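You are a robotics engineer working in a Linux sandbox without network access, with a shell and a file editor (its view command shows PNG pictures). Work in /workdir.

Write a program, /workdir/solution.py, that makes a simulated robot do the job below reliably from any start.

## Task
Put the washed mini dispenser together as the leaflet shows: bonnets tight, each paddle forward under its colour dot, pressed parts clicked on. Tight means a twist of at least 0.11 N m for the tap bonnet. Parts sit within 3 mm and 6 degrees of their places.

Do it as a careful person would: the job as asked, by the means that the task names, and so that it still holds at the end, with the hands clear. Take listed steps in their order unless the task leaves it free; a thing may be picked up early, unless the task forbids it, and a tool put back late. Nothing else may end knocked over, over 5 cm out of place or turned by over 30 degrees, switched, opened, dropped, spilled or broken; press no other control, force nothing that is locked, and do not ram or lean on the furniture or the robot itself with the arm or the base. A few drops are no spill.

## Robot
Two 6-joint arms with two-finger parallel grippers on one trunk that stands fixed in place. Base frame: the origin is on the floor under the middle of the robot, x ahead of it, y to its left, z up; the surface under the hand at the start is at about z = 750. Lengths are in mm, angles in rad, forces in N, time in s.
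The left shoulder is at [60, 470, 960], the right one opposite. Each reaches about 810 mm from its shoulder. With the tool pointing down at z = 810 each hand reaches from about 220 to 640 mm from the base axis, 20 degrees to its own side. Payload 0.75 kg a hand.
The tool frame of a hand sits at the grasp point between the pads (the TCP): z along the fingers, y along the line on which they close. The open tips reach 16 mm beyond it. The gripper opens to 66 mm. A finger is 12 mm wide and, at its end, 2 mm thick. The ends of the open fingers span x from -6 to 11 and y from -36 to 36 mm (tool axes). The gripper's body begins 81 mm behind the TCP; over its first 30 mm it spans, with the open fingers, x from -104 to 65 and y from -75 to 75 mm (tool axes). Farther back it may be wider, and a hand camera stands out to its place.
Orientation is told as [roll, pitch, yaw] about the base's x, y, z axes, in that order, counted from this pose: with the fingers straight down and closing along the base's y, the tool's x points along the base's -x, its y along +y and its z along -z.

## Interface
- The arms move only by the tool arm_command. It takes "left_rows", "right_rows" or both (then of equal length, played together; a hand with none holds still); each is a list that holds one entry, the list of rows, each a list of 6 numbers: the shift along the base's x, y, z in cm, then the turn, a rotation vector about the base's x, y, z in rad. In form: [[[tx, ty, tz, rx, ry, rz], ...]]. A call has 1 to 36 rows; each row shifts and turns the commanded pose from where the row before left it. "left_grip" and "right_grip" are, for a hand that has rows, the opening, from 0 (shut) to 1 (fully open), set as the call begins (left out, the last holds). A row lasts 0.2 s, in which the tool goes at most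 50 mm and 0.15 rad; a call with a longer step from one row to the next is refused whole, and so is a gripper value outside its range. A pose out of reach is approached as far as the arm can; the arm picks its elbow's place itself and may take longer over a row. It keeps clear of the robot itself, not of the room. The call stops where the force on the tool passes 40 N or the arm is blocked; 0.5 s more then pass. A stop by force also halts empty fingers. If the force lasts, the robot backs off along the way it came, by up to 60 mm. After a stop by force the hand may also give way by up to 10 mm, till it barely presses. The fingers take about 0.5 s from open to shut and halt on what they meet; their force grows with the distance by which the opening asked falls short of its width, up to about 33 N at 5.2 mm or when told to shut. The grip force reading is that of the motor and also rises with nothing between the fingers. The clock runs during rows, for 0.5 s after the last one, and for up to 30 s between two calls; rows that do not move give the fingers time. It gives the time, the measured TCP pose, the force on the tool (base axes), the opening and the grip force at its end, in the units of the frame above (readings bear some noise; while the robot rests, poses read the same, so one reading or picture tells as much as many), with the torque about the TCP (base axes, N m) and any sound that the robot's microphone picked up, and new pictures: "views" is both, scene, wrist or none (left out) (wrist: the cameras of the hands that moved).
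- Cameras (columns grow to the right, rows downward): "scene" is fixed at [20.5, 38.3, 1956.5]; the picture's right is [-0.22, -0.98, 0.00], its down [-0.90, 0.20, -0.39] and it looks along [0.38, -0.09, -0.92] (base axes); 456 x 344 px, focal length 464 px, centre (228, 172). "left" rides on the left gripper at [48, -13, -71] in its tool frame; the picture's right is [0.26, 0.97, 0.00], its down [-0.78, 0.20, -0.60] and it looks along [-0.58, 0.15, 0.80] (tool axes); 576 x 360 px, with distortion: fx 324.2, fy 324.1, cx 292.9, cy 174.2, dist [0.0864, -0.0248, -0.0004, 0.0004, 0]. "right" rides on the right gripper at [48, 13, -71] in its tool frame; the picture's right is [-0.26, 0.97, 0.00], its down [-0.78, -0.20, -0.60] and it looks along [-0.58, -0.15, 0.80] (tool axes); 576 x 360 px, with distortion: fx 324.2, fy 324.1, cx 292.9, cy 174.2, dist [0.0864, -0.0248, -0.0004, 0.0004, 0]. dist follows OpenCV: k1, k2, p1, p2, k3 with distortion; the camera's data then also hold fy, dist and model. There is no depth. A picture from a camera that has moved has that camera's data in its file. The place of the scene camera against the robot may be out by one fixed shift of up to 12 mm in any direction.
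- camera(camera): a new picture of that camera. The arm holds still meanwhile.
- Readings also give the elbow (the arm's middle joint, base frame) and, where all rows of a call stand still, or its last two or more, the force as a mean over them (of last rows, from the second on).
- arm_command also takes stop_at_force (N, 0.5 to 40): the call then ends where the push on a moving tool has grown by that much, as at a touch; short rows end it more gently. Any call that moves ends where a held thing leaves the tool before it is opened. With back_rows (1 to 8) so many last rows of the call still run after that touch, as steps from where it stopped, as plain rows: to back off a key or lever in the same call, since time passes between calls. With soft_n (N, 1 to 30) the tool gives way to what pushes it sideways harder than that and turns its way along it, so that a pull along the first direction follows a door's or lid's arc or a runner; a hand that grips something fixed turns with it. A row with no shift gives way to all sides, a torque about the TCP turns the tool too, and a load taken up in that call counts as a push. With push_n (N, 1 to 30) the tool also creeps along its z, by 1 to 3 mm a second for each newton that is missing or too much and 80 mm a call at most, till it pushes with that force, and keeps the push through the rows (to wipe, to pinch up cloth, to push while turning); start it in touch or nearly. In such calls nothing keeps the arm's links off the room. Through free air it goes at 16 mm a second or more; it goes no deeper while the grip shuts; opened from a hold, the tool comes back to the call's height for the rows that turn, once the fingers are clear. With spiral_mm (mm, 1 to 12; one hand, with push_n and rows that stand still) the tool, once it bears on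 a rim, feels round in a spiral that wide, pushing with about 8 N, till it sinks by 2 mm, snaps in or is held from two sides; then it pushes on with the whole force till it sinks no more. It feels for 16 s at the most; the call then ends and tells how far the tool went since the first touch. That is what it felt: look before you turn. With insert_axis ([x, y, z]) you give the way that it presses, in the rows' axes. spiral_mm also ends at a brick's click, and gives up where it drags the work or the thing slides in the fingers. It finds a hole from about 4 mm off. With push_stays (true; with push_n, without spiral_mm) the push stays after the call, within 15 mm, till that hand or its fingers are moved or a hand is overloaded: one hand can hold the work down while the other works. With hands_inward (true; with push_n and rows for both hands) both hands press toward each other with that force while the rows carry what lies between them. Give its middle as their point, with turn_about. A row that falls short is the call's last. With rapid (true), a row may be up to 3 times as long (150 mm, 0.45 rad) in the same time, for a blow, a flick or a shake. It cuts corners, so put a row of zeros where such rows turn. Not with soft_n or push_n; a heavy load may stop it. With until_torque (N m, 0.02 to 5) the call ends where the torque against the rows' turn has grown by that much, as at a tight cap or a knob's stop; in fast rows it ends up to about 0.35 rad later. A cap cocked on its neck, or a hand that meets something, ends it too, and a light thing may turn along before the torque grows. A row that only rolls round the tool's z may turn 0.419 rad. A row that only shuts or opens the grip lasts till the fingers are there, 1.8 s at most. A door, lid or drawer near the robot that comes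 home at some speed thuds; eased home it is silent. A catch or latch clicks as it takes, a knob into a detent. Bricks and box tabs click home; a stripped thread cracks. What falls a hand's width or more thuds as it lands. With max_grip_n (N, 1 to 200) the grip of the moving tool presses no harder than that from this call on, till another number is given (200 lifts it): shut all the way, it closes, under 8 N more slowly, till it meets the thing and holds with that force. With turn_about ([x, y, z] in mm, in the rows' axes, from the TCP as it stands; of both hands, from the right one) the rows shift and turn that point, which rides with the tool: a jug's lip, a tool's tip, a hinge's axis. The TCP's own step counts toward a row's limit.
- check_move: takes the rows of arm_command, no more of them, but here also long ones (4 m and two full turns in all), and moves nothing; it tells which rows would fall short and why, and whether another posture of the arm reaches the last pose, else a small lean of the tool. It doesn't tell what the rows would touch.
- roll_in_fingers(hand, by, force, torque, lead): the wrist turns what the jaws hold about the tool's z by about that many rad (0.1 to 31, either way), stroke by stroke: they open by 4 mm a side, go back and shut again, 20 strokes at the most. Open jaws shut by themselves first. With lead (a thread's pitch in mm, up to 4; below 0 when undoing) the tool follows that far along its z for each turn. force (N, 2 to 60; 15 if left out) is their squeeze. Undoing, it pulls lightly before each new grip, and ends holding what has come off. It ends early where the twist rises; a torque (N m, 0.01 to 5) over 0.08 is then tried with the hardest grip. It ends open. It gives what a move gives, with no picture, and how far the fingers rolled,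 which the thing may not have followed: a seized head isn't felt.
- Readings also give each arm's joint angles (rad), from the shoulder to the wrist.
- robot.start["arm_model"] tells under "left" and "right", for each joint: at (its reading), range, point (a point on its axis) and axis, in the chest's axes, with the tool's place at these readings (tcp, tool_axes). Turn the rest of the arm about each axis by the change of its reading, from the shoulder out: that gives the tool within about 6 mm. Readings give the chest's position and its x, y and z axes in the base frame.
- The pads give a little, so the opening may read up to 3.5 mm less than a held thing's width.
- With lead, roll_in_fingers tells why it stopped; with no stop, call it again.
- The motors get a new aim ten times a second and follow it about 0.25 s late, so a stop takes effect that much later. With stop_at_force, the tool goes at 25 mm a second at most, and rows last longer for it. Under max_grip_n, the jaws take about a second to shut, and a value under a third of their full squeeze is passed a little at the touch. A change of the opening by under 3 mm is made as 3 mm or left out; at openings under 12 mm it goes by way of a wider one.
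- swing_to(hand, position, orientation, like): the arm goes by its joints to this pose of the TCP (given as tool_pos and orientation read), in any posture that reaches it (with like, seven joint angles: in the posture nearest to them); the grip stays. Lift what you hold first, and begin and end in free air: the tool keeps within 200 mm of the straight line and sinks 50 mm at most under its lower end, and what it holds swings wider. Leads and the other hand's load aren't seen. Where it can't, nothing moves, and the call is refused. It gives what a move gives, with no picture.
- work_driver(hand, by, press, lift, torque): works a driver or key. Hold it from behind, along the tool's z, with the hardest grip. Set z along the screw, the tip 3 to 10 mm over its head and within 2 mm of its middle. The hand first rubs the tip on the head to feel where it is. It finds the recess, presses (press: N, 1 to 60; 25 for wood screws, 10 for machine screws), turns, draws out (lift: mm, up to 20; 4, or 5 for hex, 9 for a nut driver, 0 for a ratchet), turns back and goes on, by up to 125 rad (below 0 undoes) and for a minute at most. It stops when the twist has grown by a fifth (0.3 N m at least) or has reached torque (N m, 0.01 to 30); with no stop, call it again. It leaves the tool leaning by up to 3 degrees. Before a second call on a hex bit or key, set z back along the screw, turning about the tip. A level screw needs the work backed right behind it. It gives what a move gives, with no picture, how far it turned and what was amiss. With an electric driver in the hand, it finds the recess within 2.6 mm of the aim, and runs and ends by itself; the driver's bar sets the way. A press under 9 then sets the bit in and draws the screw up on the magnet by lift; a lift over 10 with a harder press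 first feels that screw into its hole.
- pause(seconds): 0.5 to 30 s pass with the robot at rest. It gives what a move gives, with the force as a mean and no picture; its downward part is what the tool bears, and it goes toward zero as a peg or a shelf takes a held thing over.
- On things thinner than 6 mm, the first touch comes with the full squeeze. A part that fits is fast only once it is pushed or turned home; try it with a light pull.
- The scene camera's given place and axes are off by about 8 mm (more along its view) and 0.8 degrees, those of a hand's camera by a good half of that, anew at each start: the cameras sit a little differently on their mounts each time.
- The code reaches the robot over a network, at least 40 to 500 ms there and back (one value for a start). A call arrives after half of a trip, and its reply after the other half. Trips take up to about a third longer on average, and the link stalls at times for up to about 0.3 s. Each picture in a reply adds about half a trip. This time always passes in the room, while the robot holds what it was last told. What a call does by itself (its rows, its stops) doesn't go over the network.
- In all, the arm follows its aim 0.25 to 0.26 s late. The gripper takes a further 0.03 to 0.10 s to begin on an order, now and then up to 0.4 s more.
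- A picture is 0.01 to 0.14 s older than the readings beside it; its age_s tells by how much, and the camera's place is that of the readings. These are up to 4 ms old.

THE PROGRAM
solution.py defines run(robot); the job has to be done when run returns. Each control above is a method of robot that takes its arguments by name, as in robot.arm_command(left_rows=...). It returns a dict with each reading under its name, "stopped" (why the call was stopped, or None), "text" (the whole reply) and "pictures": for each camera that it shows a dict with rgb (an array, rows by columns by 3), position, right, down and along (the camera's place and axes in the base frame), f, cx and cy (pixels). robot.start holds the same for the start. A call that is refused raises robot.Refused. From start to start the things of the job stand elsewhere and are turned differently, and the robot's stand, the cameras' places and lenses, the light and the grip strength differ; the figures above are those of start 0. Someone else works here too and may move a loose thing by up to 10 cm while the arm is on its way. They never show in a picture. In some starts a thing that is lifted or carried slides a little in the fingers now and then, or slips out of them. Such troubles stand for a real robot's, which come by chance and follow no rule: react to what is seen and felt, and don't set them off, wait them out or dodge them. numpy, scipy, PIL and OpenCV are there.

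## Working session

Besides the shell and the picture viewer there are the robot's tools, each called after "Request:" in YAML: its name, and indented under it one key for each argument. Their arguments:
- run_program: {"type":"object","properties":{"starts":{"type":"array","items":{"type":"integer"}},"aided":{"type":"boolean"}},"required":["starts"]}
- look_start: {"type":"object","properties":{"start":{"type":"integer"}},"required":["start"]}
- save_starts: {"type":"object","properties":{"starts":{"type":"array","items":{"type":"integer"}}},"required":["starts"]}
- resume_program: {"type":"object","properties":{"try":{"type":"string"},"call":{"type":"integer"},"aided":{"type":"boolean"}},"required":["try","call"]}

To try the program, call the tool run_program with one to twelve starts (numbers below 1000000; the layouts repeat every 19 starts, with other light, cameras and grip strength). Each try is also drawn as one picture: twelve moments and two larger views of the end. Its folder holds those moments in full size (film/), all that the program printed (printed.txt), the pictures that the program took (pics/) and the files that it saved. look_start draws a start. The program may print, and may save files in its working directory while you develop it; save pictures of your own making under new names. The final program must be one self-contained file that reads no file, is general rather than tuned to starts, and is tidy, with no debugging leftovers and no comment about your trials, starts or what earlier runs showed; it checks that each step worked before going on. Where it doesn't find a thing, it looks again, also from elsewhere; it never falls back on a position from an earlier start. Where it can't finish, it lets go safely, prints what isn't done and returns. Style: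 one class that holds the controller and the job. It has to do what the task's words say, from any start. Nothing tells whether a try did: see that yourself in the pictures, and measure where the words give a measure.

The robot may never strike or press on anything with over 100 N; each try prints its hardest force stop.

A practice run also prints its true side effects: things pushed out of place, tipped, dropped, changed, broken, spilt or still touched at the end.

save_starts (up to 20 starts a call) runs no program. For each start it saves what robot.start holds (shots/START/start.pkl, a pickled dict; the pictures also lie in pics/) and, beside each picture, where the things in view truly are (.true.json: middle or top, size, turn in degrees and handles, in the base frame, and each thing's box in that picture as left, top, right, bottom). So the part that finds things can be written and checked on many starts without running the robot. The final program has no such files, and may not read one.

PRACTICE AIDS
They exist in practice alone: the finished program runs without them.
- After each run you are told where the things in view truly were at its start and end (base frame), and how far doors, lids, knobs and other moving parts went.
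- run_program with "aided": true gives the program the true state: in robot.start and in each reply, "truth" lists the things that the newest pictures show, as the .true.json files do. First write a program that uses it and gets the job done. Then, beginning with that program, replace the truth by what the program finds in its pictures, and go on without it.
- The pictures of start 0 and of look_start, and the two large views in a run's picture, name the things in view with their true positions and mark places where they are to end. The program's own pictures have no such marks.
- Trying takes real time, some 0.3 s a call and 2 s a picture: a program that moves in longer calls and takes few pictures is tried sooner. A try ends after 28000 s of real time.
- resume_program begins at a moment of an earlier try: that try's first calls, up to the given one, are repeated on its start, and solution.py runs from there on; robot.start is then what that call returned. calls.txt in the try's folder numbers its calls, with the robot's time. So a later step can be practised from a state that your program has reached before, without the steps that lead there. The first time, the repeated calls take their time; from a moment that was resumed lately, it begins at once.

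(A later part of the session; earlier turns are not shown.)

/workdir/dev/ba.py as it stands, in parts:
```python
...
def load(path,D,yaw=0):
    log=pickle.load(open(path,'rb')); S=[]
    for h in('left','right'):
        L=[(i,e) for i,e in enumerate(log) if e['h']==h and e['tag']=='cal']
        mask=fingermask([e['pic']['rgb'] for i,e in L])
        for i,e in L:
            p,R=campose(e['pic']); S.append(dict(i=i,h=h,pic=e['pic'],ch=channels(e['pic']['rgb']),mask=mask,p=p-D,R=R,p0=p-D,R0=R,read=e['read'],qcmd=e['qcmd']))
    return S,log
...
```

```bash
cd /workdir && cat dev/devkit.py dev/xc.py dev/x10.py dev/mk.sh dev/xr.sh dev/v.sh dev/ed.py dev/s3.py dev/tt.py; ls runs | tail -14; ls runs/034_start114 | head -30
```

```text
import pickle, time, traceback, os
np.set_printoptions(linewidth=200, suppress=True, precision=2)
DG = np.array([1, 1, 1, 57.3, 57.3, 57.3])


class Loader(pickle.Unpickler):
    def persistent_load(s, i): return Record


class Counted:
    def __init__(s, robot):
        s.robot, s.start, s.Refused, s.n, s.calls, s.truth, s.owner = robot, robot.start, robot.Refused, 0, [], {}, None
        s.note(robot.start)

    def note(s, r):
        for t in r.get('truth') or []:
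            L = s.truth.setdefault(t['name'], [])
            L[:] = [u for u in L if np.linalg.norm(np.subtract(u['centre'], t['centre'])) > 12 and t['name'] in ('tap spring', 'tap plunger', 'tap bonnet', 'parts tray')][-3:] + [t]

    def __getattr__(s, name):
        f = getattr(s.robot, name)
        def g(**kw):
            t = time.time(); r = f(**kw); s.n += 1; s.note(r)
            s.calls.append(dict(n=s.n, name=name, kw=kw, real=time.time() - t, reply={k: v for k, v in r.items() if k != 'pictures'}))
            for l in r['text'].split('\n'):
                if s.owner and not l.startswith(('t:', 'left_', 'right_', 'chest', 'right joints', 'left joints', 'taken', 'stops so far')): s.owner.log('   >>', l[:300])
            return r
        return g


class Dev(Assembler):
    def __init__(s, robot):
        s.pics = []; s.tag = ''; s.t0 = time.time(); s.lines = open('dev.txt', 'w')
        super().__init__(Counted(robot))

    def log(s, *a):
        print(f"[{s.robot.n} {time.time()-s.t0:.0f}s]", *a, file=s.lines, flush=True)

    def take_view(s, arm, **k):
        v = super().take_view(arm, **k); picture = s.reply['pictures'][arm.name]; v.no = len(s.pics)
        s.pics.append(dict(tag=s.tag, h=arm.name, pic=picture, n=s.robot.n, width=arm.width, joints=arm.joints, cam=s.where(arm.camera), tool=s.where(arm), fits=[],
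                           things={i: s.where(t) for i, t in enumerate(s.things) if t.anchor is not None}, truth=s.robot.calls[-1]['reply'].get('truth') if s.robot.calls else None))
        return v

    def observe(s, view, thing, *a, **k):
        ok = super().observe(view, thing, *a, **k); f = s.last_fit; name = getattr(thing, 'name', 'fingers')
        s.log('pic', view.no, view.arm.name, name, 'OK' if ok else 'NO', f and f"share {f.share:.2f} n {f.count} surprise {f.surprise:.1f} step {f.step*DG}")
        s.pics[view.no]['fits'].append((name, bool(ok), inv(s.where(view.arm.camera)) @ s.where(thing)))
        s.pics[view.no]['cam'] = s.where(view.arm.camera); s.pics[view.no]['tool'] = s.where(view.arm)
        return ok

    def state_of(s, tag, arm, part=None, goal=None):
        r = s.reply
        s.log(tag, 'F', np.array(r[arm.name + '_contact_force']), 'w', arm.width, 'q3 %.2f' % arm.joints[2], 'lag', ((arm.aim - command(arm.joints)) * 1e3).round(),
              *(['part', (s.misfit(part, goal) if isinstance(goal, Record) else step_to(goal, s.where(part))) * DG] if part else []), 'Tz', r[arm.name + '_torque'][2], s.true(part.name, s.where(part)[:3, 3]) if part else '', '')

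    def true(s, name, near=None):
        L = [t for t in s.reply.get('truth') or [] if name in t['name']]
        if near is not None: L = sorted(L, key=lambda t: norm(t['centre'] - near))[:1]
        return ' '.join(f"<{t['centre']} yaw {t.get('yaw')} tilt {t.get('tilt')} z {t.get('foot_top_z')}>" for t in L)

    def checkpoint(s, name):
        d = {k: v for k, v in vars(s).items() if k not in ('robot', 'pics', 'lines', 't0', 'last_fit')}
        pickle.dump(d, open(f'cp_{s.robot.n}.pkl', 'wb')); s.log('CHECKPOINT', name, s.robot.n)

    def do_step(s, seat):
        k = [q is seat for q in s.steps].index(True); s.tag = seat.name; s.log('STEP', k, s.tag)
        ok = super().do_step(seat)
        if ok: s.checkpoint(f'done {k} {s.tag}')
        else: s.log('FAILED', k); print('FAILED', k, s.tag)
        return ok

    def dump(s):
        pickle.dump(dict(pics=s.pics, calls=s.robot.calls, start=s.robot.start), open('log.pkl', 'wb'))


def run(robot):
    if globals().get('RESUME'):
        j = Dev.__new__(Dev); j.pics = []; j.fast = False; j.t0 = time.time(); j.lines = open('dev.txt', 'w'); j.robot = Counted(robot)
        vars(j).update(Loader(open('/workdir/runs/' + RESUME + '.pkl', 'rb')).load()); j.robot.n = int(RESUME.split('_')[-1])
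        for p in j.parts: p.kind = KINDS[p.name]; p.shape = p.kind.pinched if p.parent in (j.left, j.right) else p.kind.shape
        j.dispenser.shape = dispenser_model()
    else:
        j = Dev(robot)
    j.robot.owner = j
    try:
        experiment(j)
    except Exception:
        traceback.print_exc(); j.log(traceback.format_exc())
    j.dump(); print('calls', j.robot.n, 'pics', len(j.pics), 'real', round(time.time() - j.t0))
def steps_from(j, first, last=14):
    if all(j.do_step(seat) for seat in j.steps[first:last]): j.look_over(); j.log('FINISHED')
    j.park(j.right); j.snap(j.right)

def experiment(j):
    left = j.work(); j.log('LEFT' if left else 'FINISHED', [s.name for s in left]); print('left', [s.name for s in left])
#!/bin/bash
cd /workdir; cat src/[a-y]_*.py dev/devkit.py dev/xc.py dev/$1.py > solution.py; python3 -c "import solution"
#!/bin/bash
# xr.sh RUN/cp_N firststep [last] : build a resume experiment
cd /workdir; cat > dev/x11.py <<F

RESUME = '$1'
def experiment(j):
    steps_from(j, $2, ${3:-14})
F
dev/mk.sh x11
#!/bin/bash
# v.sh RUN [from-pattern] : compact log
sed -n "/${2:-.}/,\$p" /workdir/runs/$1/dev.txt | cut -c1-230 | sed 's/  */ /g; s/\[ /[/g; s/ \]/]/g; s/ [0-9]*s\]/]/' | grep -v "${3:-dispenser OK}"
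def edit(f,*pairs):
    f='/workdir/'+f; s=open(f).read()
    for a,b in pairs:
        assert a in s,(f,a)
        s=s.replace(a,b)
    open(f,'w').write(s)
def between(f,a,b,new):
    f='/workdir/'+f; s=open(f).read(); i=s.index(a); k=s.index(b,i) if b else len(s)
    open(f,'w').write(s[:i]+new+s[k:])
# s3.py RUN idx,idx,... [cols] [zoomname] : pictures with the fitted models drawn
exec(open('/workdir/dev/load.py').read())
log=pickle.load(open(f'/workdir/runs/{sys.argv[1]}/log.pkl','rb')); P=log['pics']
idx=[int(a) for a in sys.argv[2].split(',')] if ':' not in sys.argv[2] else list(range(*[int(a) for a in sys.argv[2].split(':')]))
cols=int(sys.argv[3]) if len(sys.argv)>3 else 2
zn=sys.argv[4] if len(sys.argv)>4 else None
DM=dispenser_model(); L=[]; lab=[]
for i in idx:
    p=P[i]; v=prepare(p['pic'])
    items=[(KINDS[n].pinched if T[2,3]<135 and n=='plunger' else KINDS[n].shape if n in KINDS else DM,T,()) for n,ok,T in p['fits'] if n!='fingers']
    if zn:
        for n,ok,T in p['fits']:
            if n==zn: L+=[zoom(v,KINDS[n].shape,T,size=300,pad=1.5,show=False),zoom(v,KINDS[n].shape,T,size=300,pad=1.5)]; lab+=[f"{i} n{p['n']}",ok]; break
    else: L.append(overlay(v,items,scale=1 if len(idx)>2 else 1.5)); lab.append(f"{i} n{p['n']}")
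tile(L,cols,labels=lab)
# tt.py RUN name[,name] : changes of the truth
import pickle,sys,numpy as np
log=pickle.load(open(f'/workdir/runs/{sys.argv[1]}/log.pkl','rb')); last={}
a,b=(int(x) for x in sys.argv[3].split(':')) if len(sys.argv)>3 else (0,9999)
for c in log['calls']:
    for name in sys.argv[2].split(','):
        k=[(t['centre'],t.get('yaw'),t.get('tilt'),t.get('foot_top_z')) for t in c['reply'].get('truth') or [] if name in t['name']]
        if k and last.get(name)!=k:
            if a<=c['n']<=b: print(c['n'],name,str(k).replace('.0',''),'tool',np.round(c['reply']['right_tool_pos']),c['reply']['right_gripper_width'])
            last[name]=k
032_start106
032_start107
034_start108
034_start110
034_start111
034_start112
034_start114
034_start115
034_start116
034_start117
034_start119
034_start120
034_start122
034_start126
calls.txt
cp_120.pkl
cp_164.pkl
cp_208.pkl
cp_236.pkl
cp_274.pkl
cp_296.pkl
cp_317.pkl
cp_34.pkl
cp_345.pkl
cp_368.pkl
cp_446.pkl
cp_511.pkl
cp_79.pkl
dev.txt
film
film.png
log.pkl
pics
printed.txt
solution.py
```

```bash
cd /workdir && dev/v.sh 034_start114 "STEP 12" "dispenser OK\|route\|NO None" | head -150
```

```text
[511] STEP 12 red paddle
[511] plan right red paddle lean 0 here 3.1 there 0.4 q [0.87 0.76 0.71 0.05 1.69 0.63]
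[513] pic 115 right red paddle OK share 0.94 n 109 surprise 0.5 step [-0.05 -0.02 -0.24 0.02 0.1 -0.03]
[517] at grasp [-2.03 -0.44 -1.76 0.24 0.66 -1.9]
[518] width 16.7 32.7
[520] pic 116 right red paddle OK share 0.95 n 143 surprise 0.8 step [0.06 -0.2 -0.18 0.77 0.08 -0.28]
[520] spin merit 0.5560030751395852
[522] pic 117 right red paddle OK share 0.98 n 142 surprise 0.3 step [-0.01 -0.01 0.07 -0.09 -0.04 -0.05]
[522] seen F [-10.6 -13.8 -6.1] w 16.7 q3 0.64 lag [5. 19. 1. 8. 10. 15.] part [4.67 -0.11 42.43 -3.09 -2.37 1.78] Tz 0.05 <[387.0, -45.0, 987.0] yaw -88.0 tilt 4 z [975.0, 999.0]> 
[525] pic 118 right red paddle OK share 0.94 n 142 surprise 0.2 step [-0.01 0.04 -0.01 -0.08 -0. -0.02]
[525] seen F [-1.9 -2.4 1.6] w 16.7 q3 0.62 lag [-0. 25. 2. 9. 9. 4.] part [2.7 -0.35 22.96 -1.13 -0.54 1.07] Tz -0.01 <[385.0, -44.0, 968.0] yaw -89.0 tilt 2 z [957.0, 979.0]> 
[531] settled F [-8.8 -11. -3.7] w 16.7 q3 0.59 lag [5. 23. -4. -0. 7. 1.] part [0.9 -0.69 17.42 -0.73 0.98 1.44] Tz 0.01 <[383.0, -44.0, 963.0] yaw -88.0 tilt 1 z [952.0, 974.0]> 
[532] lower 8 0 0 F [-7.6 -8.7 -0.4] w 16.7 q3 0.59 lag [-2. 30. 2. 8. 4. 2.] part [1.18 0.66 14.18 -0.79 1.09 1.66] Tz 0.0 <[384.0, -43.0, 960.0] yaw -88.0 tilt 2 z [949.0, 970.0]> 
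[533] lower 8 0.0 0 F [2.5 2.2 5.1] w 16.7 q3 0.59 lag [0. 32. -2. 0. 8. 0.] part [1.09 0.54 10.86 -0.57 1.36 1.66] Tz 0.02 <[384.0, -43.0, 956.0] yaw -88.0 tilt 2 z [946.0, 967.0]> 
[534] lower 8 0.0 0 F [-10.6 -11.4 -3.5] w 16.7 q3 0.58 lag [0. 19. 7. 5. -2. 5.] part [1.43 -0.84 3.11 -0.1 2.39 1.88] Tz -0.03 <[384.0, -44.0, 949.0] yaw -88.0 tilt 2 z [938.0, 960.0]> 
[535] lower 8 0.0 0 F [-13.7 -15.2 -3.7] w 16.7 q3 0.56 lag [0. 16. 20. 4. -9. 7.] part [1.53 0.68 2.34 0.11 2.29 2.3] Tz -0.03 <[384.0, -43.0, 948.0] yaw -87.0 tilt 2 z [937.0, 959.0]> 
[536] lower 8 2.5 0 F [-12.2 -14.1 -1.3] w 16.7 q3 0.54 lag [0. 19. 26. 5. -11. 6.] part [1.26 0.35 1.7 0.44 2.7 2.6] Tz -0.05 <[384.0, -43.0, 948.0] yaw -87.0 tilt 3 z [937.0, 959.0]> 
[537] lower 3 6 0 F [-5.3 -5.5 7.4] w 16.7 q3 0.53 lag [0. 33. 16. 5. -1. 7.] part [1.25 0.31 0.78 0.59 2.88 2.98] Tz -0.04 <[384.0, -44.0, 948.0] yaw -87.0 tilt 3 z [937.0, 958.0]> 
[538] >> heard: snap
[538] lower 3 13 0 F [-12.8 -15.5 12.] w 16.7 q3 0.51 lag [0. 45. 32. 3. -16. 0.] part [-0.29 -0.48 1.2 1.12 3.26 2.96] Tz -0.1 <[382.0, -44.0, 946.0] yaw -86.0 tilt 2 z [936.0, 957.0]> 
[541] >> heard: pop
[542] pic 119 right spike OK share 0.91 n 101 surprise 3.1 step [-0.3 -0.43 0.77 0.16 -0.03 0.05]
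[542] pic 119 right bonnet OK share 0.93 n 147 surprise 3.6 step [-0.48 0.06 -0.84 -0.13 0.18 0.03]
[542] pic 119 right red paddle NO share 0.66 n 153 surprise 1.4 step [-0.87 -0.15 -0.59 -0.63 0.23 0.99]
[542] pic 119 right red paddle NO share 0.71 n 153 surprise 1.5 step [-0.75 0.07 -1.6 -0.91 0.78 1.38]
[542] pic 119 right red paddle NO share 0.72 n 156 surprise 1.5 step [-0.01 0.2 -4.85 0.47 3.56 3.02]
[544] pic 120 right red paddle NO share 0.40 n 131 surprise 1.5 step [-0.11 -0.53 -0.85 -0.5 0.98 -1.34]
[544] pic 120 right red paddle NO share 0.43 n 132 surprise 1.5 step [0.05 -0.25 -1.91 -0.95 1.19 -1.14]
[544] pic 120 right red paddle NO share 0.48 n 132 surprise 2.1 step [0.91 0.74 -3.17 -3.76 -1.57 7.61]
[546] pic 121 right red paddle NO share 0.44 n 131 surprise 1.5 step [-0.28 -0.53 -0.7 -0.53 1.01 -1.54]
[546] pic 121 right red paddle NO share 0.44 n 131 surprise 1.9 step [-0.07 -0.41 -0.75 -0.75 -1.34 3.02]
[546] pic 121 right red paddle NO share 0.48 n 130 surprise 2.0 step [0.17 0.54 -1.57 -4.24 -2.75 6.63]
[547] >> stopped in row 9 (right hand): the arm was blocked; the commanded pose is now the measured one
[548] >> right hand out of reach, approached as far as the arm can: row 1 (row 1: joint 3, 5 at its end (1 is at the shoulder); short by 7.0 mm and 0.017 rad)
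[550] >> right hand out of reach, approached as far as the arm can: row 1 (row 1: joint 3, 5 at its end (1 is at the shoulder); short by 15.0 mm and 0.105 rad)
[552] >> right hand out of reach, approached as far as the arm can: row 1 (row 1: the arm is stretched; short by 21.0 mm and 0.017 rad)
[554] >> right hand out of reach, approached as far as the arm can: row 1 (row 1: the arm is stretched; short by 21.0 mm and 0.017 rad)
[556] >> right hand out of reach, approached as far as the arm can: row 1 (row 1: the arm is stretched; short by 15.0 mm and 0.017 rad)
[558] >> right hand out of reach, approached as far as the arm can: row 1 (row 1: the arm is stretched; short by 28.0 mm and 0.052 rad)
[562] >> right hand out of reach, approached as far as the arm can: row 3 (row 3: joint 5 at its end (1 is at the shoulder); short by 6.0 mm and 0.0 rad)
[565] >> right hand out of reach, approached as far as the arm can: row 1 (row 1: joint 5 at its end (1 is at the shoulder); short by 25.0 mm and 0.017 rad)
[571] >> right hand out of reach, approached as far as the arm can: row 2 (row 2: the arm is stretched; short by 17.0 mm and 0.017 rad)
[574] pic 134 right blue paddle OK share 0.83 n 59 surprise 0.7 step [0.51 0.08 0.15 0.04 0.03 0.11]
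[576] pic 135 right blue paddle OK share 0.97 n 71 surprise 1.1 step [-0.68 -0.58 -0.62 0.07 -0.1 0.08]
[604] FAILED 12
[605] misfit baffle [2.2 0.88 -2.68 1.16 0.41 -0.11] True <[533.0, -91.0, 918.0] yaw 51.0 tilt 0 z [900.0, 935.0]> <[492.0, -91.0, 870.0] yaw -90.0 tilt 0 z [750.0, 989.0]>
[605] misfit collar [0.91 0.03 0.88 0.19 0.18 -0.15] True <[532.0, -90.0, 964.0] yaw -63.0 tilt 0 z [940.0, 988.0]> <[492.0, -91.0, 870.0] yaw -90.0 tilt 0 z [750.0, 989.0]>
[605] misfit spike [1.28 -0.24 -1.33 -0.65 0.69 -0.02] True <[532.0, -90.0, 968.0] yaw -80.0 tilt 0 z [948.0, 987.0]> <[492.0, -91.0, 870.0] yaw -90.0 tilt 0 z [750.0, 989.0]>
[605] misfit filter [1.04 -0.3 0.19 -0.03 -0.59 -0.02] True <[492.0, -91.0, 870.0] yaw -90.0 tilt 0 z [750.0, 989.0]>
[605] misfit pan [-1.16 -0.23 -0.19 -0.4 0.04 0.17] True <[402.0, -91.0, 770.0] yaw -90.0 tilt 0 z [758.0, 782.0]> <[492.0, -91.0, 870.0] yaw -90.0 tilt 0 z [750.0, 989.0]>
[605] misfit grille [-1.29 -0.1 0.34 0.32 -0.09 0.12] True <[401.0, -92.0, 783.0] yaw -90.0 tilt 0 z [776.0, 790.0]> <[492.0, -91.0, 870.0] yaw -90.0 tilt 0 z [750.0, 989.0]>
[605] misfit plunger [-0.23 -0.92 -0.17 -0.51 0.15 0.02] True <[401.0, -44.0, 926.0] yaw -3.0 tilt 0 z [900.0, 952.0]> <[492.0, -91.0, 870.0] yaw -90.0 tilt 0 z [750.0, 989.0]>
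[605] misfit plunger [-0.99 -0.04 -0.29 -0.45 0.17 -0.11] True <[402.0, -139.0, 926.0] yaw -64.0 tilt 0 z [900.0, 952.0]> <[492.0, -91.0, 870.0] yaw -90.0 tilt 0 z [750.0, 989.0]>
[605] misfit spring [0.44 0.28 -0.98 -2.09 -0.04 0.16] True <[492.0, -91.0, 870.0] yaw -90.0 tilt 0 z [750.0, 989.0]>
[605] misfit spring [-0.9 0.43 3.13 -3.14 0.88 -0.05] True <[492.0, -91.0, 870.0] yaw -90.0 tilt 0 z [750.0, 989.0]>
[605] misfit bonnet [-0.03 -0.02 0.13 -0.08 0.02 -0.] True <[401.0, -44.0, 923.0] yaw 20.0 tilt 0 z [910.0, 936.0]> <[492.0, -91.0, 870.0] yaw -90.0 tilt 0 z [750.0, 989.0]>
[605] misfit bonnet [-0.13 0.35 0.59 -0.19 0.13 -0.] True <[402.0, -140.0, 923.0] yaw -72.0 tilt 0 z [910.0, 936.0]> <[492.0, -91.0, 870.0] yaw -90.0 tilt 0 z [750.0, 989.0]>
[605] LEFT ['red paddle', 'blue paddle']
```

```bash
cd /workdir && python3 dev/tt.py 034_start114 "red" | tail -40
```

```text
1 red [([375, -437, 764], -90, 0, [754, 774])] tool [ 327. -260. 1061.] 66.1
32 red [([375, -437, 764], -90, 0, [754, 774]), ([804, 351, 950], None, None, None)] tool [ 296. -439. 1086.] 66.1
34 red [([375, -437, 764], -90, 0, [754, 774])] tool [ 296. -439. 1086.] 66.1
35 red [([375, -437, 764], -90, 0, [754, 774]), ([804, 351, 950], None, None, None)] tool [ 296. -439. 1086.] 66.1
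38 red [([375, -437, 764], -90, 0, [754, 774])] tool [ 296. -439. 1086.] 66.1
42 red [([375, -437, 764], -90, 0, [754, 774]), ([804, 351, 950], None, None, None)] tool [ 296. -439. 1086.] 66.1
44 red [([375, -437, 764], -90, 0, [754, 774])] tool [ 296. -439. 1087.] 66.1
166 red [([375, -437, 764], -90, 0, [754, 774]), ([804, 351, 950], None, None, None)] tool [ 294. -438. 1081.] 66.1
168 red [([375, -437, 764], -90, 0, [754, 774])] tool [ 294. -438. 1081.] 66.1
518 red [([375, -437, 764], -90, 1, [754, 774])] tool [ 400. -437.  785.] 16.7
519 red [([379, -436, 800], -89, 2, [789, 811])] tool [ 403. -436.  821.] 16.7
520 red [([380, -436, 800], -89, 2, [789, 811])] tool [ 403. -436.  821.] 16.7
521 red [([387, -45, 987], -88, 4, [975, 999])] tool [ 410.  -49. 1008.] 16.7
523 red [([385, -44, 971], -89, 2, [960, 983])] tool [410. -48. 992.] 16.7
524 red [([385, -44, 969], -89, 2, [958, 979])] tool [410. -48. 989.] 16.7
525 red [([385, -44, 968], -89, 2, [957, 979])] tool [410. -48. 989.] 16.7
526 red [([388, -42, 969], -89, 2, [958, 980])] tool [412. -46. 990.] 16.7
527 red [([385, -43, 965], -89, 1, [954, 976])] tool [409. -46. 986.] 16.7
529 red [([385, -43, 965], -89, 1, [954, 975])] tool [409. -46. 985.] 16.7
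530 red [([385, -43, 968], -88, 2, [957, 979])] tool [410. -46. 989.] 16.7
531 red [([383, -44, 963], -88, 1, [952, 974])] tool [408. -47. 983.] 16.7
532 red [([384, -43, 960], -88, 2, [949, 970])] tool [408. -46. 980.] 16.7
533 red [([384, -43, 956], -88, 2, [946, 967])] tool [409. -46. 976.] 16.7
534 red [([384, -44, 949], -88, 2, [938, 960])] tool [409. -46. 969.] 16.7
535 red [([384, -43, 948], -87, 2, [937, 959])] tool [409. -45. 968.] 16.7
536 red [([384, -43, 948], -87, 3, [937, 959])] tool [409. -45. 968.] 16.7
537 red [([384, -44, 948], -87, 3, [937, 958])] tool [409. -45. 968.] 16.7
538 red [([382, -44, 946], -86, 2, [936, 957])] tool [408. -46. 966.] 16.7
539 red [([383, -44, 948], -87, 2, [937, 958])] tool [408. -46. 967.] 16.7
540 red [([382, -45, 946], -87, 0, [936, 956])] tool [410. -45. 971.] 31.7
541 red [([393, -62, 947], -24, 6, [934, 960])] tool [399. -60. 994.] 31.7
581 red [([393, -62, 947], -24, 6, [934, 960]), ([804, 351, 950], None, None, None)] tool [ 268. -348. 1223.] 65.7
590 red [([393, -62, 947], -24, 6, [934, 960])] tool [ 263. -356. 1212.] 65.7
593 red [([393, -62, 947], -24, 6, [934, 960]), ([804, 351, 950], None, None, None)] tool [ 262. -359. 1210.] 65.7
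602 red [([393, -62, 947], -24, 6, [934, 960])] tool [ 259. -369. 1204.] 65.7
```

```bash
cd /workdir && cat > dev/cl.py <<'E'
# cl.py RUN a:b : calls in detail
import pickle,sys,numpy as np
np.set_printoptions(linewidth=200,suppress=True,precision=2)
log=pickle.load(open(f'/workdir/runs/{sys.argv[1]}/log.pkl','rb'))
a,b=(int(x) for x in sys.argv[2].split(':')); h=sys.argv[3] if len(sys.argv)>3 else 'right'
for c in log['calls']:
    if a<=c['n']<=b:
        r=c['reply']; kw=dict(c['kw']); rows=np.array(kw.pop(h+'_rows',[[[0]*6]])[0]); 
        print(c['n'],'rows',len(rows),'sum',rows.sum(0)*[10,10,10,57.3,57.3,57.3],{k:v for k,v in kw.items() if 'rows' not in k},'\n     pos',r[h+'_tool_pos'],'ori',np.array(r[h+'_orientation'])*57.3,'F',r[h+'_contact_force'],'w',r[h+'_gripper_width'],'q',np.delete(r[h+'_joint angles'],2).round(3).tolist(),r.get('heard'),r['stopped'])
        if len(sys.argv)>4: print(rows*[10,10,10,57.3,57.3,57.3])
E
python3 dev/cl.py 034_start114 536:543 right 1
```

```text
536 rows 4 sum [-0.56 -0.34 -3.87 -0.64  0.64  0.42] {} 
     pos [409.0, -44.8, 967.8] ori [-1.09  2.58 17.3 ] F [-12.2, -14.1, -1.3] w 16.7 q [0.88, 0.85, 0.541, 0.009, 1.801, 0.579] None None
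[[-0.27 -0.16 -1.94 -0.32  0.32  0.21]
 [-0.28 -0.18 -1.94 -0.32  0.32  0.21]
 [ 0.    0.    0.    0.    0.    0.  ]
 [ 0.    0.    0.    0.    0.    0.  ]]
537 rows 7 sum [-0.16 -0.15 -5.42 -0.74  0.65  0.36] {} 
     pos [409.0, -44.8, 967.5] ori [-1.2   2.81 17.59] F [-5.3, -5.5, 7.4] w 16.7 q [0.88, 0.857, 0.531, 0.009, 1.808, 0.572] None None
[[-0.05 -0.04 -1.81 -0.25  0.22  0.12]
 [-0.05 -0.05 -1.81 -0.25  0.22  0.12]
 [-0.04 -0.03 -1.09 -0.15  0.13  0.07]
 [-0.02 -0.02 -0.51 -0.07  0.06  0.03]
 [-0.01 -0.01 -0.22 -0.03  0.03  0.01]
 [ 0.    0.    0.    0.    0.    0.  ]
 [ 0.    0.    0.    0.    0.    0.  ]]
538 rows 9 sum [ -0.6   -0.61 -10.81  -1.05   0.94   0.41] {} 
     pos [407.5, -45.7, 966.1] ori [-1.49  3.61 17.71] F [-12.8, -15.5, 12.0] w 16.7 q [0.88, 0.867, 0.511, 0.012, 1.829, 0.572] snap None
[[-0.11 -0.11 -2.16 -0.21  0.19  0.08]
 [-0.12 -0.12 -2.16 -0.21  0.19  0.08]
 [-0.12 -0.12 -2.16 -0.21  0.19  0.08]
 [-0.13 -0.13 -2.16 -0.21  0.19  0.08]
 [-0.08 -0.08 -1.3  -0.13  0.11  0.05]
 [-0.04 -0.04 -0.6  -0.06  0.05  0.02]
 [-0.02 -0.02 -0.26 -0.03  0.02  0.01]
 [ 0.    0.    0.    0.    0.    0.  ]
 [ 0.    0.    0.    0.    0.    0.  ]]
539 rows 8 sum [ 1.11  0.54 33.85  2.6  -2.34 -0.01] {} 
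     pos [408.3, -45.5, 967.2] ori [-1.72  3.55 17.71] F [-14.0, -17.6, -14.5] w 16.7 q [0.88, 0.88, 0.487, 0.009, 1.845, 0.572] None None
[[ 0.34  0.25  6.76  0.52 -0.47 -0.  ]
 [ 0.28  0.18  6.77  0.52 -0.47 -0.  ]
 [ 0.22  0.11  6.77  0.52 -0.47 -0.  ]
 [ 0.16  0.04  6.78  0.52 -0.47 -0.  ]
 [ 0.07 -0.01  4.07  0.31 -0.28 -0.  ]
 [ 0.03 -0.01  1.9   0.15 -0.13 -0.  ]
 [ 0.01 -0.01  0.81  0.06 -0.06 -0.  ]
 [ 0.    0.    0.    0.    0.    0.  ]]
540 rows 1 sum [0. 0. 0. 0. 0. 0.] {'right_grip': 0.4818181818181818} 
     pos [409.7, -44.7, 971.0] ori [-1.49  2.92 18.11] F [-1.1, -1.2, -0.7] w 31.7 q [0.88, 0.88, 0.473, 0.007, 1.847, 0.565] None None
[[0. 0. 0. 0. 0. 0.]]
541 rows 14 sum [-11.32 -15.34  18.32  -4.38   3.09   0.82] {} 
     pos [398.7, -59.9, 993.5] ori [-4.3   6.82 18.74] F [-2.1, -1.2, -0.8] w 31.7 q [0.881, 0.976, 0.211, -0.002, 2.096, 0.548] pop None
[[ 2.39  0.9  -3.48 -0.48 -0.05  0.41]
 [-2.46 -3.16 -5.61 -1.88  1.49  0.15]
 [-2.73 -3.48 -5.47 -1.88  1.49  0.14]
 [-2.99 -3.79 -5.32 -1.87  1.5   0.14]
 [-0.3  -0.16  6.43  0.51 -0.37 -0.03]
 [-0.35 -0.22  6.42  0.51 -0.37 -0.03]
 [-0.4  -0.28  6.41  0.51 -0.37 -0.03]
 [-1.44 -1.66  6.34  0.07 -0.07  0.02]
 [-1.49 -1.72  6.31  0.07 -0.07  0.02]
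 [-0.92 -1.06  3.77  0.04 -0.04  0.01]
 [-0.43 -0.5   1.76  0.02 -0.02  0.01]
 [-0.19 -0.22  0.75  0.01 -0.01  0.  ]
 [ 0.    0.    0.    0.    0.    0.  ]
 [ 0.    0.    0.    0.    0.    0.  ]]
542 rows 1 sum [0. 0. 0. 0. 0. 0.] {'views': 'wrist', 'right_grip': 1.0} 
     pos [398.3, -59.5, 993.7] ori [-4.07  6.88 18.79] F [-1.0, -1.1, 0.5] w 65.7 q [0.88, 0.976, 0.209, 0.003, 2.096, 0.548] None None
[[0. 0. 0. 0. 0. 0.]]
543 rows 16 sum [-34.84 -33.66  62.24  13.58  -9.47  49.32] {} 
     pos [385.1, -65.7, 1048.5] ori [ 3.5   2.58 66.01] F [0.8, 1.1, -4.1] w 65.7 q [0.876, 0.96, 0.031, 0.058, 2.211, -0.243] None None
[[ 1.01 -0.93 13.74  1.48 -1.13  0.51]
 [-0.34  0.4   6.94  1.33 -0.35  4.52]
 [-0.98 -0.33  6.53  1.28 -0.43  4.51]
 [-1.6  -1.03  6.08  1.24 -0.51  4.5 ]
 [-2.21 -1.73  5.61  1.19 -0.59  4.48]
 [-2.8  -2.41  5.1   1.15 -0.67  4.47]
 [-3.37 -3.07  4.55  1.1  -0.76  4.45]
 [-3.91 -3.71  3.98  1.06 -0.84  4.43]
 [-4.44 -4.33  3.39  1.01 -0.92  4.41]
 [-4.93 -4.93  2.76  0.96 -1.01  4.38]
 [-5.41 -5.51  2.11  0.91 -1.09  4.35]
 [-3.46 -3.57  0.95  0.53 -0.69  2.6 ]
 [-1.67 -1.73  0.36  0.24 -0.33  1.21]
 [-0.73 -0.76  0.14  0.1  -0.15  0.52]
 [ 0.    0.    0.    0.    0.    0.  ]
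 [ 0.    0.    0.    0.    0.    0.  ]]
```

```bash
cd /workdir && python3 dev/s3.py 034_start114 118,119,120,121 2
```

```text
(no output)
```

```bash
cd /workdir && dev/v.sh 034_start117 "STEP 12" "dispenser OK\|route\|NO None" | head -120; python3 dev/tt.py 034_start117 "red pad,mini disp" 500:900 | tail -60
```

```text
[553] STEP 12 red paddle
[553] plan right red paddle lean 8 here 0.1 there -0.1 q [1. 0.8 0.66 -0.1 1.6 0.6]
[555] pic 134 right red paddle OK share 0.83 n 109 surprise 1.8 step [0.83 0.67 -0.05 0.01 0.48 0.05]
[555] pic 134 right red paddle OK share 0.84 n 110 surprise 1.2 step [0.85 0.64 0.08 0.05 0.81 -0.33]
[555] pic 134 right red paddle OK share 0.84 n 110 surprise 1.0 step [0.86 0.63 0.09 0.06 0.84 -0.37]
[557] at grasp [-0.18 0.85 -1.37 0.22 0.03 -0.36]
[558] width 16.8 32.3
[560] pic 135 right red paddle OK share 0.93 n 135 surprise 2.2 step [0.13 -0.98 -1.12 0.93 1.56 1.]
[560] spin merit -0.38345234082133206
[562] pic 136 right red paddle OK share 0.93 n 135 surprise 0.3 step [-0.03 -0.03 -0.02 0.06 -0.02 -0.05]
[562] seen F [-9.8 -15.8 -6.1] w 16.8 q3 0.54 lag [1. 21. -7. 1. 6. 10.] part [0.16 -0.23 39.96 -2.03 -2.01 1.15] Tz 0.07 <[363.0, 1.0, 985.0] yaw -82.0 tilt 3 z [974.0, 997.0]> 
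[565] pic 137 right red paddle OK share 0.93 n 135 surprise 0.1 step [0. 0.01 -0.01 -0.03 0.03 0.02]
[565] seen F [0.6 -0.2 2.2] w 16.8 q3 0.54 lag [2. 19. -1. -0. 6. -0.] part [1.03 0.37 17.96 -0.76 -0.53 0.74] Tz 0.01 <[363.0, 3.0, 964.0] yaw -83.0 tilt 1 z [953.0, 975.0]> 
[568] settled F [-10.8 -16.5 -5.1] w 16.8 q3 0.54 lag [-0. 19. 1. -0. 5. 3.] part [-0.01 0.41 16.96 -0.4 -0.53 0.42] Tz 0.0 <[362.0, 3.0, 963.0] yaw -83.0 tilt 1 z [952.0, 973.0]> 
[569] lower 8 0 0 F [-10.4 -17.1 -5.7] w 16.8 q3 0.54 lag [0. 16. 2. 4. 3. 0.] part [1.2 0.42 5.7 -0. 0.33 0.37] Tz 0.05 <[364.0, 3.0, 952.0] yaw -83.0 tilt 0 z [941.0, 962.0]> 
[570] lower 8 0.0 0 F [-0.3 1.7 6.7] w 16.8 q3 0.53 lag [0. 19. 12. 1. -6. 2.] part [-0.09 0.25 1.17 0.69 0.82 0.44] Tz -0.06 <[362.0, 3.0, 948.0] yaw -83.0 tilt 1 z [937.0, 959.0]> 
[571] lower 3 6 0 F [-0.7 -0.4 12.5] w 16.8 q3 0.52 lag [-0. 38. 9. 1. 1. 2.] part [0.21 0.58 0.99 0.65 0.79 0.54] Tz -0.02 <[363.0, 3.0, 948.0] yaw -83.0 tilt 1 z [937.0, 958.0]> 
[572] >> heard: snap
[572] lower 3 13 0 F [-8. -12.8 14.] w 16.8 q3 0.52 lag [-0. 54. 17. 3. -4. -2.] part [-0.12 0.19 0.46 0.81 0.95 0.39] Tz -0.02 <[362.0, 2.0, 947.0] yaw -83.0 tilt 1 z [936.0, 957.0]> 
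[576] pic 138 right bonnet OK share 0.94 n 160 surprise 1.2 step [-0.1 0.06 -0.32 0.02 0.09 0.04]
[576] pic 138 right red paddle OK share 0.95 n 177 surprise 1.0 step [-0.54 -0.07 -0.65 0.31 0.11 -0.65]
[576] misfit red paddle [-0.99 -0.13 0.47 0.34 0.35 0.83] True <[362.0, 2.0, 946.0] yaw -83.0 tilt 0 z [936.0, 956.0]> <[477.0, -34.0, 870.0] yaw -84.0 tilt 0 z [750.0, 989.0]>
[576] CHECKPOINT done 12 red paddle 576
[576] STEP 13 blue paddle
[576] plan right blue paddle lean 0 here 2.2 there 3.4 q [0.85 0.56 1.07 -0.02 1.53 0.47]
[577] >> right hand out of reach, approached as far as the arm can: row 1 (row 1: the arm is stretched; short by 10.0 mm and 0.017 rad)
[579] >> right hand out of reach, approached as far as the arm can: row 1 (row 1: the arm is stretched; short by 25.0 mm and 0.017 rad)
[580] >> heard: pop
[588] >> right hand out of reach, approached as far as the arm can: row 3 (row 3: the arm is stretched; short by 27.0 mm and 0.017 rad)
[590] >> right hand out of reach, approached as far as the arm can: row 1 (row 1: the arm is stretched; short by 27.0 mm and 0.035 rad)
[592] >> right hand out of reach, approached as far as the arm can: row 1 (row 1: the arm is stretched; short by 26.0 mm and 0.035 rad)
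[595] >> right hand out of reach, approached as far as the arm can: row 1 (row 1: the arm is stretched; short by 26.0 mm and 0.017 rad)
[598] >> right hand out of reach, approached as far as the arm can: row 1 (row 1: the arm is stretched; short by 17.0 mm and 0.017 rad)
[601] >> right hand out of reach, approached as far as the arm can: row 2 (row 2: the arm is stretched; short by 16.0 mm and 0.017 rad)
[603] >> right hand out of reach, approached as far as the arm can: row 1 (row 1: the arm is stretched; short by 25.0 mm and 0.017 rad)
[605] >> right hand out of reach, approached as far as the arm can: row 1 (row 1: the arm is stretched; short by 23.0 mm and 0.017 rad)
[607] >> right hand out of reach, approached as far as the arm can: row 1 (row 1: the arm is stretched; short by 11.0 mm and 0.07 rad)
[610] >> right hand out of reach, approached as far as the arm can: row 1 (row 1: the arm is stretched; short by 28.0 mm and 0.017 rad)
[613] >> right hand out of reach, approached as far as the arm can: row 6 (row 6: the arm is stretched; short by 25.0 mm and 0.035 rad)
[616] >> right hand out of reach, approached as far as the arm can: row 1 (row 1: the arm is stretched; short by 23.0 mm and 0.017 rad)
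[620] FAILED 13
[620] misfit baffle [0.5 0.52 -1.38 1.11 1.01 0.15] True <[542.0, 6.0, 918.0] yaw 137.0 tilt 0 z [900.0, 935.0]> <[503.0, 16.0, 870.0] yaw -105.0 tilt 0 z [750.0, 989.0]>
[620] misfit collar [-1.1 0.65 0.6 -0.09 0.11 -0.16] True <[544.0, 7.0, 964.0] yaw -84.0 tilt 0 z [940.0, 988.0]> <[503.0, 16.0, 870.0] yaw -105.0 tilt 0 z [750.0, 989.0]>
[620] misfit spike [0.41 -0.2 -0.46 -0.37 0.26 0.03] True <[544.0, 7.0, 968.0] yaw -84.0 tilt 0 z [948.0, 987.0]> <[503.0, 16.0, 870.0] yaw -105.0 tilt 0 z [750.0, 989.0]>
[620] misfit filter [1.29 -0.71 0.12 -0.35 -0.38 -0.09] True <[580.0, -83.0, 990.0] yaw -148.0 tilt 0 z [980.0, 1000.0]> <[503.0, 16.0, 870.0] yaw -105.0 tilt 0 z [750.0, 989.0]>
[620] misfit pan [-1.14 0.02 -0.06 0.07 0.12 -0.05] True <[416.0, 40.0, 770.0] yaw -105.0 tilt 0 z [758.0, 782.0]> <[503.0, 16.0, 870.0] yaw -105.0 tilt 0 z [750.0, 989.0]>
[620] misfit grille [-0.49 -1.23 0.6 -0.42 -0.17 0.03] True <[415.0, 40.0, 783.0] yaw 75.0 tilt 0 z [776.0, 790.0]> <[503.0, 16.0, 870.0] yaw -105.0 tilt 0 z [750.0, 989.0]>
[620] misfit plunger [-0.17 -0.71 -0.86 -0.26 -0.08 -0.05] True <[404.0, -6.0, 926.0] yaw -33.0 tilt 0 z [900.0, 952.0]> <[503.0, 16.0, 870.0] yaw -105.0 tilt 0 z [750.0, 989.0]>
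[620] misfit plunger [-0.4 -0.68 -0.25 -0.36 0.06 -0.18] True <[404.0, -6.0, 926.0] yaw -33.0 tilt 0 z [900.0, 952.0]> <[503.0, 16.0, 870.0] yaw -105.0 tilt 0 z [750.0, 989.0]>
[620] misfit spring [-0.2 -1.08 -0.32 -0.55 -0.85 0.09] True <[503.0, 16.0, 870.0] yaw -105.0 tilt 0 z [750.0, 989.0]>
[620] misfit spring [0.06 -0.31 1.8 -2.97 -0.69 -0.02] True <[503.0, 16.0, 870.0] yaw -105.0 tilt 0 z [750.0, 989.0]>
[620] misfit bonnet [-0.69 -1.12 0.86 0.11 0.22 -0.] True <[403.0, -6.0, 923.0] yaw -129.0 tilt 0 z [910.0, 936.0]> <[503.0, 16.0, 870.0] yaw -105.0 tilt 0 z [750.0, 989.0]>
[620] misfit bonnet [-0.15 0.28 0.57 -0.17 0.13 0.] True <[403.0, -6.0, 923.0] yaw -129.0 tilt 0 z [910.0, 936.0]> <[503.0, 16.0, 870.0] yaw -105.0 tilt 0 z [750.0, 989.0]>
[620] misfit red paddle [-0.99 -0.13 0.47 0.34 0.35 0.83] True <[444.0, 76.0, 946.0] yaw 58.0 tilt 9 z [932.0, 961.0]> <[503.0, 16.0, 870.0] yaw -105.0 tilt 0 z [750.0, 989.0]>
[620] LEFT ['blue paddle']
529 mini disp [([477, -33, 870], -85, 0, [750, 989])] tool [396. -94. 945.] 32.0
536 mini disp [([477, -33, 870], -84, 0, [750, 989])] tool [395. -94. 943.] 32.0
549 mini disp [([477, -34, 870], -84, 0, [750, 989])] tool [395. -94. 938.] 31.2
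558 red pad [([325, -338, 764], -90, 1, [754, 775])] tool [ 348. -338.  783.] 16.8
559 red pad [([324, -338, 798], -89, 2, [787, 809])] tool [ 347. -339.  817.] 16.8
560 red pad [([324, -338, 798], -89, 2, [788, 809])] tool [ 347. -338.  817.] 16.8
561 red pad [([363, 1, 985], -82, 3, [974, 997])] tool [ 386.    2. 1005.] 16.8
563 red pad [([363, 3, 975], -83, 3, [964, 986])] tool [386.   3. 995.] 16.8
564 red pad [([363, 3, 964], -83, 1, [953, 975])] tool [386.   4. 983.] 16.8
566 red pad [([364, 3, 964], -83, 2, [953, 975])] tool [387.   4. 983.] 16.8
567 red pad [([364, 3, 966], -84, 2, [955, 977])] tool [387.   3. 986.] 16.8
568 red pad [([362, 3, 963], -83, 1, [952, 973])] tool [386.   3. 982.] 16.8
569 red pad [([364, 3, 952], -83, 0, [941, 962])] tool [387.   4. 971.] 16.8
570 red pad [([362, 3, 948], -83, 1, [937, 959])] tool [386.   4. 967.] 16.8
571 red pad [([363, 3, 948], -83, 1, [937, 958])] tool [386.   4. 966.] 16.8
572 red pad [([362, 2, 947], -83, 1, [936, 957])] tool [386.   4. 965.] 16.8
573 red pad [([362, 2, 947], -83, 0, [936, 957])] tool [386.   4. 965.] 16.8
574 red pad [([362, 2, 946], -83, 0, [936, 956])] tool [386.   3. 965.] 31.8
580 red pad [([382, -17, 947], 3, 6, [934, 960])] tool [326. -54. 926.] 65.8
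580 mini disp [([476, -34, 870], -84, 0, [750, 989])] tool [326. -54. 926.] 65.8
588 red pad [([420, 34, 948], 57, 3, [937, 959])] tool [416.  -8. 964.] 65.6
588 mini disp [([490, -12, 870], -95, 0, [750, 989])] tool [416.  -8. 964.] 65.6
589 red pad [([420, 34, 948], 58, 5, [937, 960])] tool [417.  -8. 964.] 65.6
590 red pad [([421, 34, 948], 58, 6, [937, 960])] tool [416.  -8. 964.] 65.6
591 red pad [([421, 34, 948], 58, 5, [937, 960])] tool [416.  -8. 964.] 65.6
592 red pad [([421, 34, 948], 58, 6, [937, 960])] tool [417.  -8. 965.] 65.6
594 red pad [([421, 34, 949], 58, 6, [937, 960])] tool [417.  -8. 965.] 65.6
595 red pad [([421, 34, 948], 58, 6, [937, 960])] tool [417.  -8. 965.] 65.6
596 red pad [([420, 33, 947], 57, 2, [936, 959])] tool [413. -14. 946.] 65.6
598 red pad [([422, 36, 948], 61, 15, [933, 964])] tool [420.  -9. 962.] 65.6
599 red pad [([422, 37, 946], 69, 11, [931, 962])] tool [408. -18. 942.] 65.0
601 red pad [([436, 46, 959], 66, 15, [941, 976])] tool [422.  -4. 952.] 65.2
601 mini disp [([496, -7, 877], -98, 4, [749, 1005])] tool [422.  -4. 952.] 65.2
602 red pad [([435, 46, 958], 66, 14, [940, 975])] tool [422.  -2. 956.] 65.2
602 mini disp [([496, -6, 876], -98, 4, [749, 1003])] tool [422.  -2. 956.] 65.2
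603 red pad [([433, 46, 956], 66, 14, [938, 973])] tool [420.  -2. 955.] 65.6
603 mini disp [([494, -6, 875], -98, 3, [749, 1001])] tool [420.  -2. 955.] 65.6
607 red pad [([429, 47, 953], 66, 13, [936, 970])] tool [417.  -0. 952.] 65.6
607 mini disp [([492, -6, 873], -98, 2, [749, 997])] tool [417.  -0. 952.] 65.6
608 red pad [([424, 48, 947], 66, 11, [931, 964])] tool [410.   1. 948.] 65.6
608 mini disp [([489, -5, 870], -98, 0, [750, 990])] tool [410.   1. 948.] 65.6
609 red pad [([424, 47, 947], 66, 11, [932, 963])] tool [410.   1. 948.] 65.6
610 red pad [([429, 47, 952], 66, 13, [935, 969])] tool [416.   1. 955.] 65.4
610 mini disp [([492, -6, 873], -98, 2, [749, 997])] tool [416.   1. 955.] 65.4
611 red pad [([422, 47, 947], 66, 10, [931, 962])] tool [ 344. -102.  877.] 65.8
611 mini disp [([488, -5, 870], -97, 0, [750, 989])] tool [ 344. -102.  877.] 65.8
613 red pad [([444, 76, 947], 58, 10, [932, 962])] tool [407.   9. 908.] 66.0
613 mini disp [([503, 16, 870], -105, 0, [750, 989])] tool [407.   9. 908.] 66.0
614 red pad [([444, 76, 947], 58, 9, [932, 961])] tool [406.   8. 906.] 66.0
614 mini disp [([502, 16, 870], -105, 0, [750, 989])] tool [406.   8. 906.] 66.0
616 red pad [([444, 76, 946], 58, 9, [932, 961])] tool [406.   8. 906.] 66.0
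616 mini disp [([503, 16, 870], -105, 0, [750, 989])] tool [406.   8. 906.] 66.0
```

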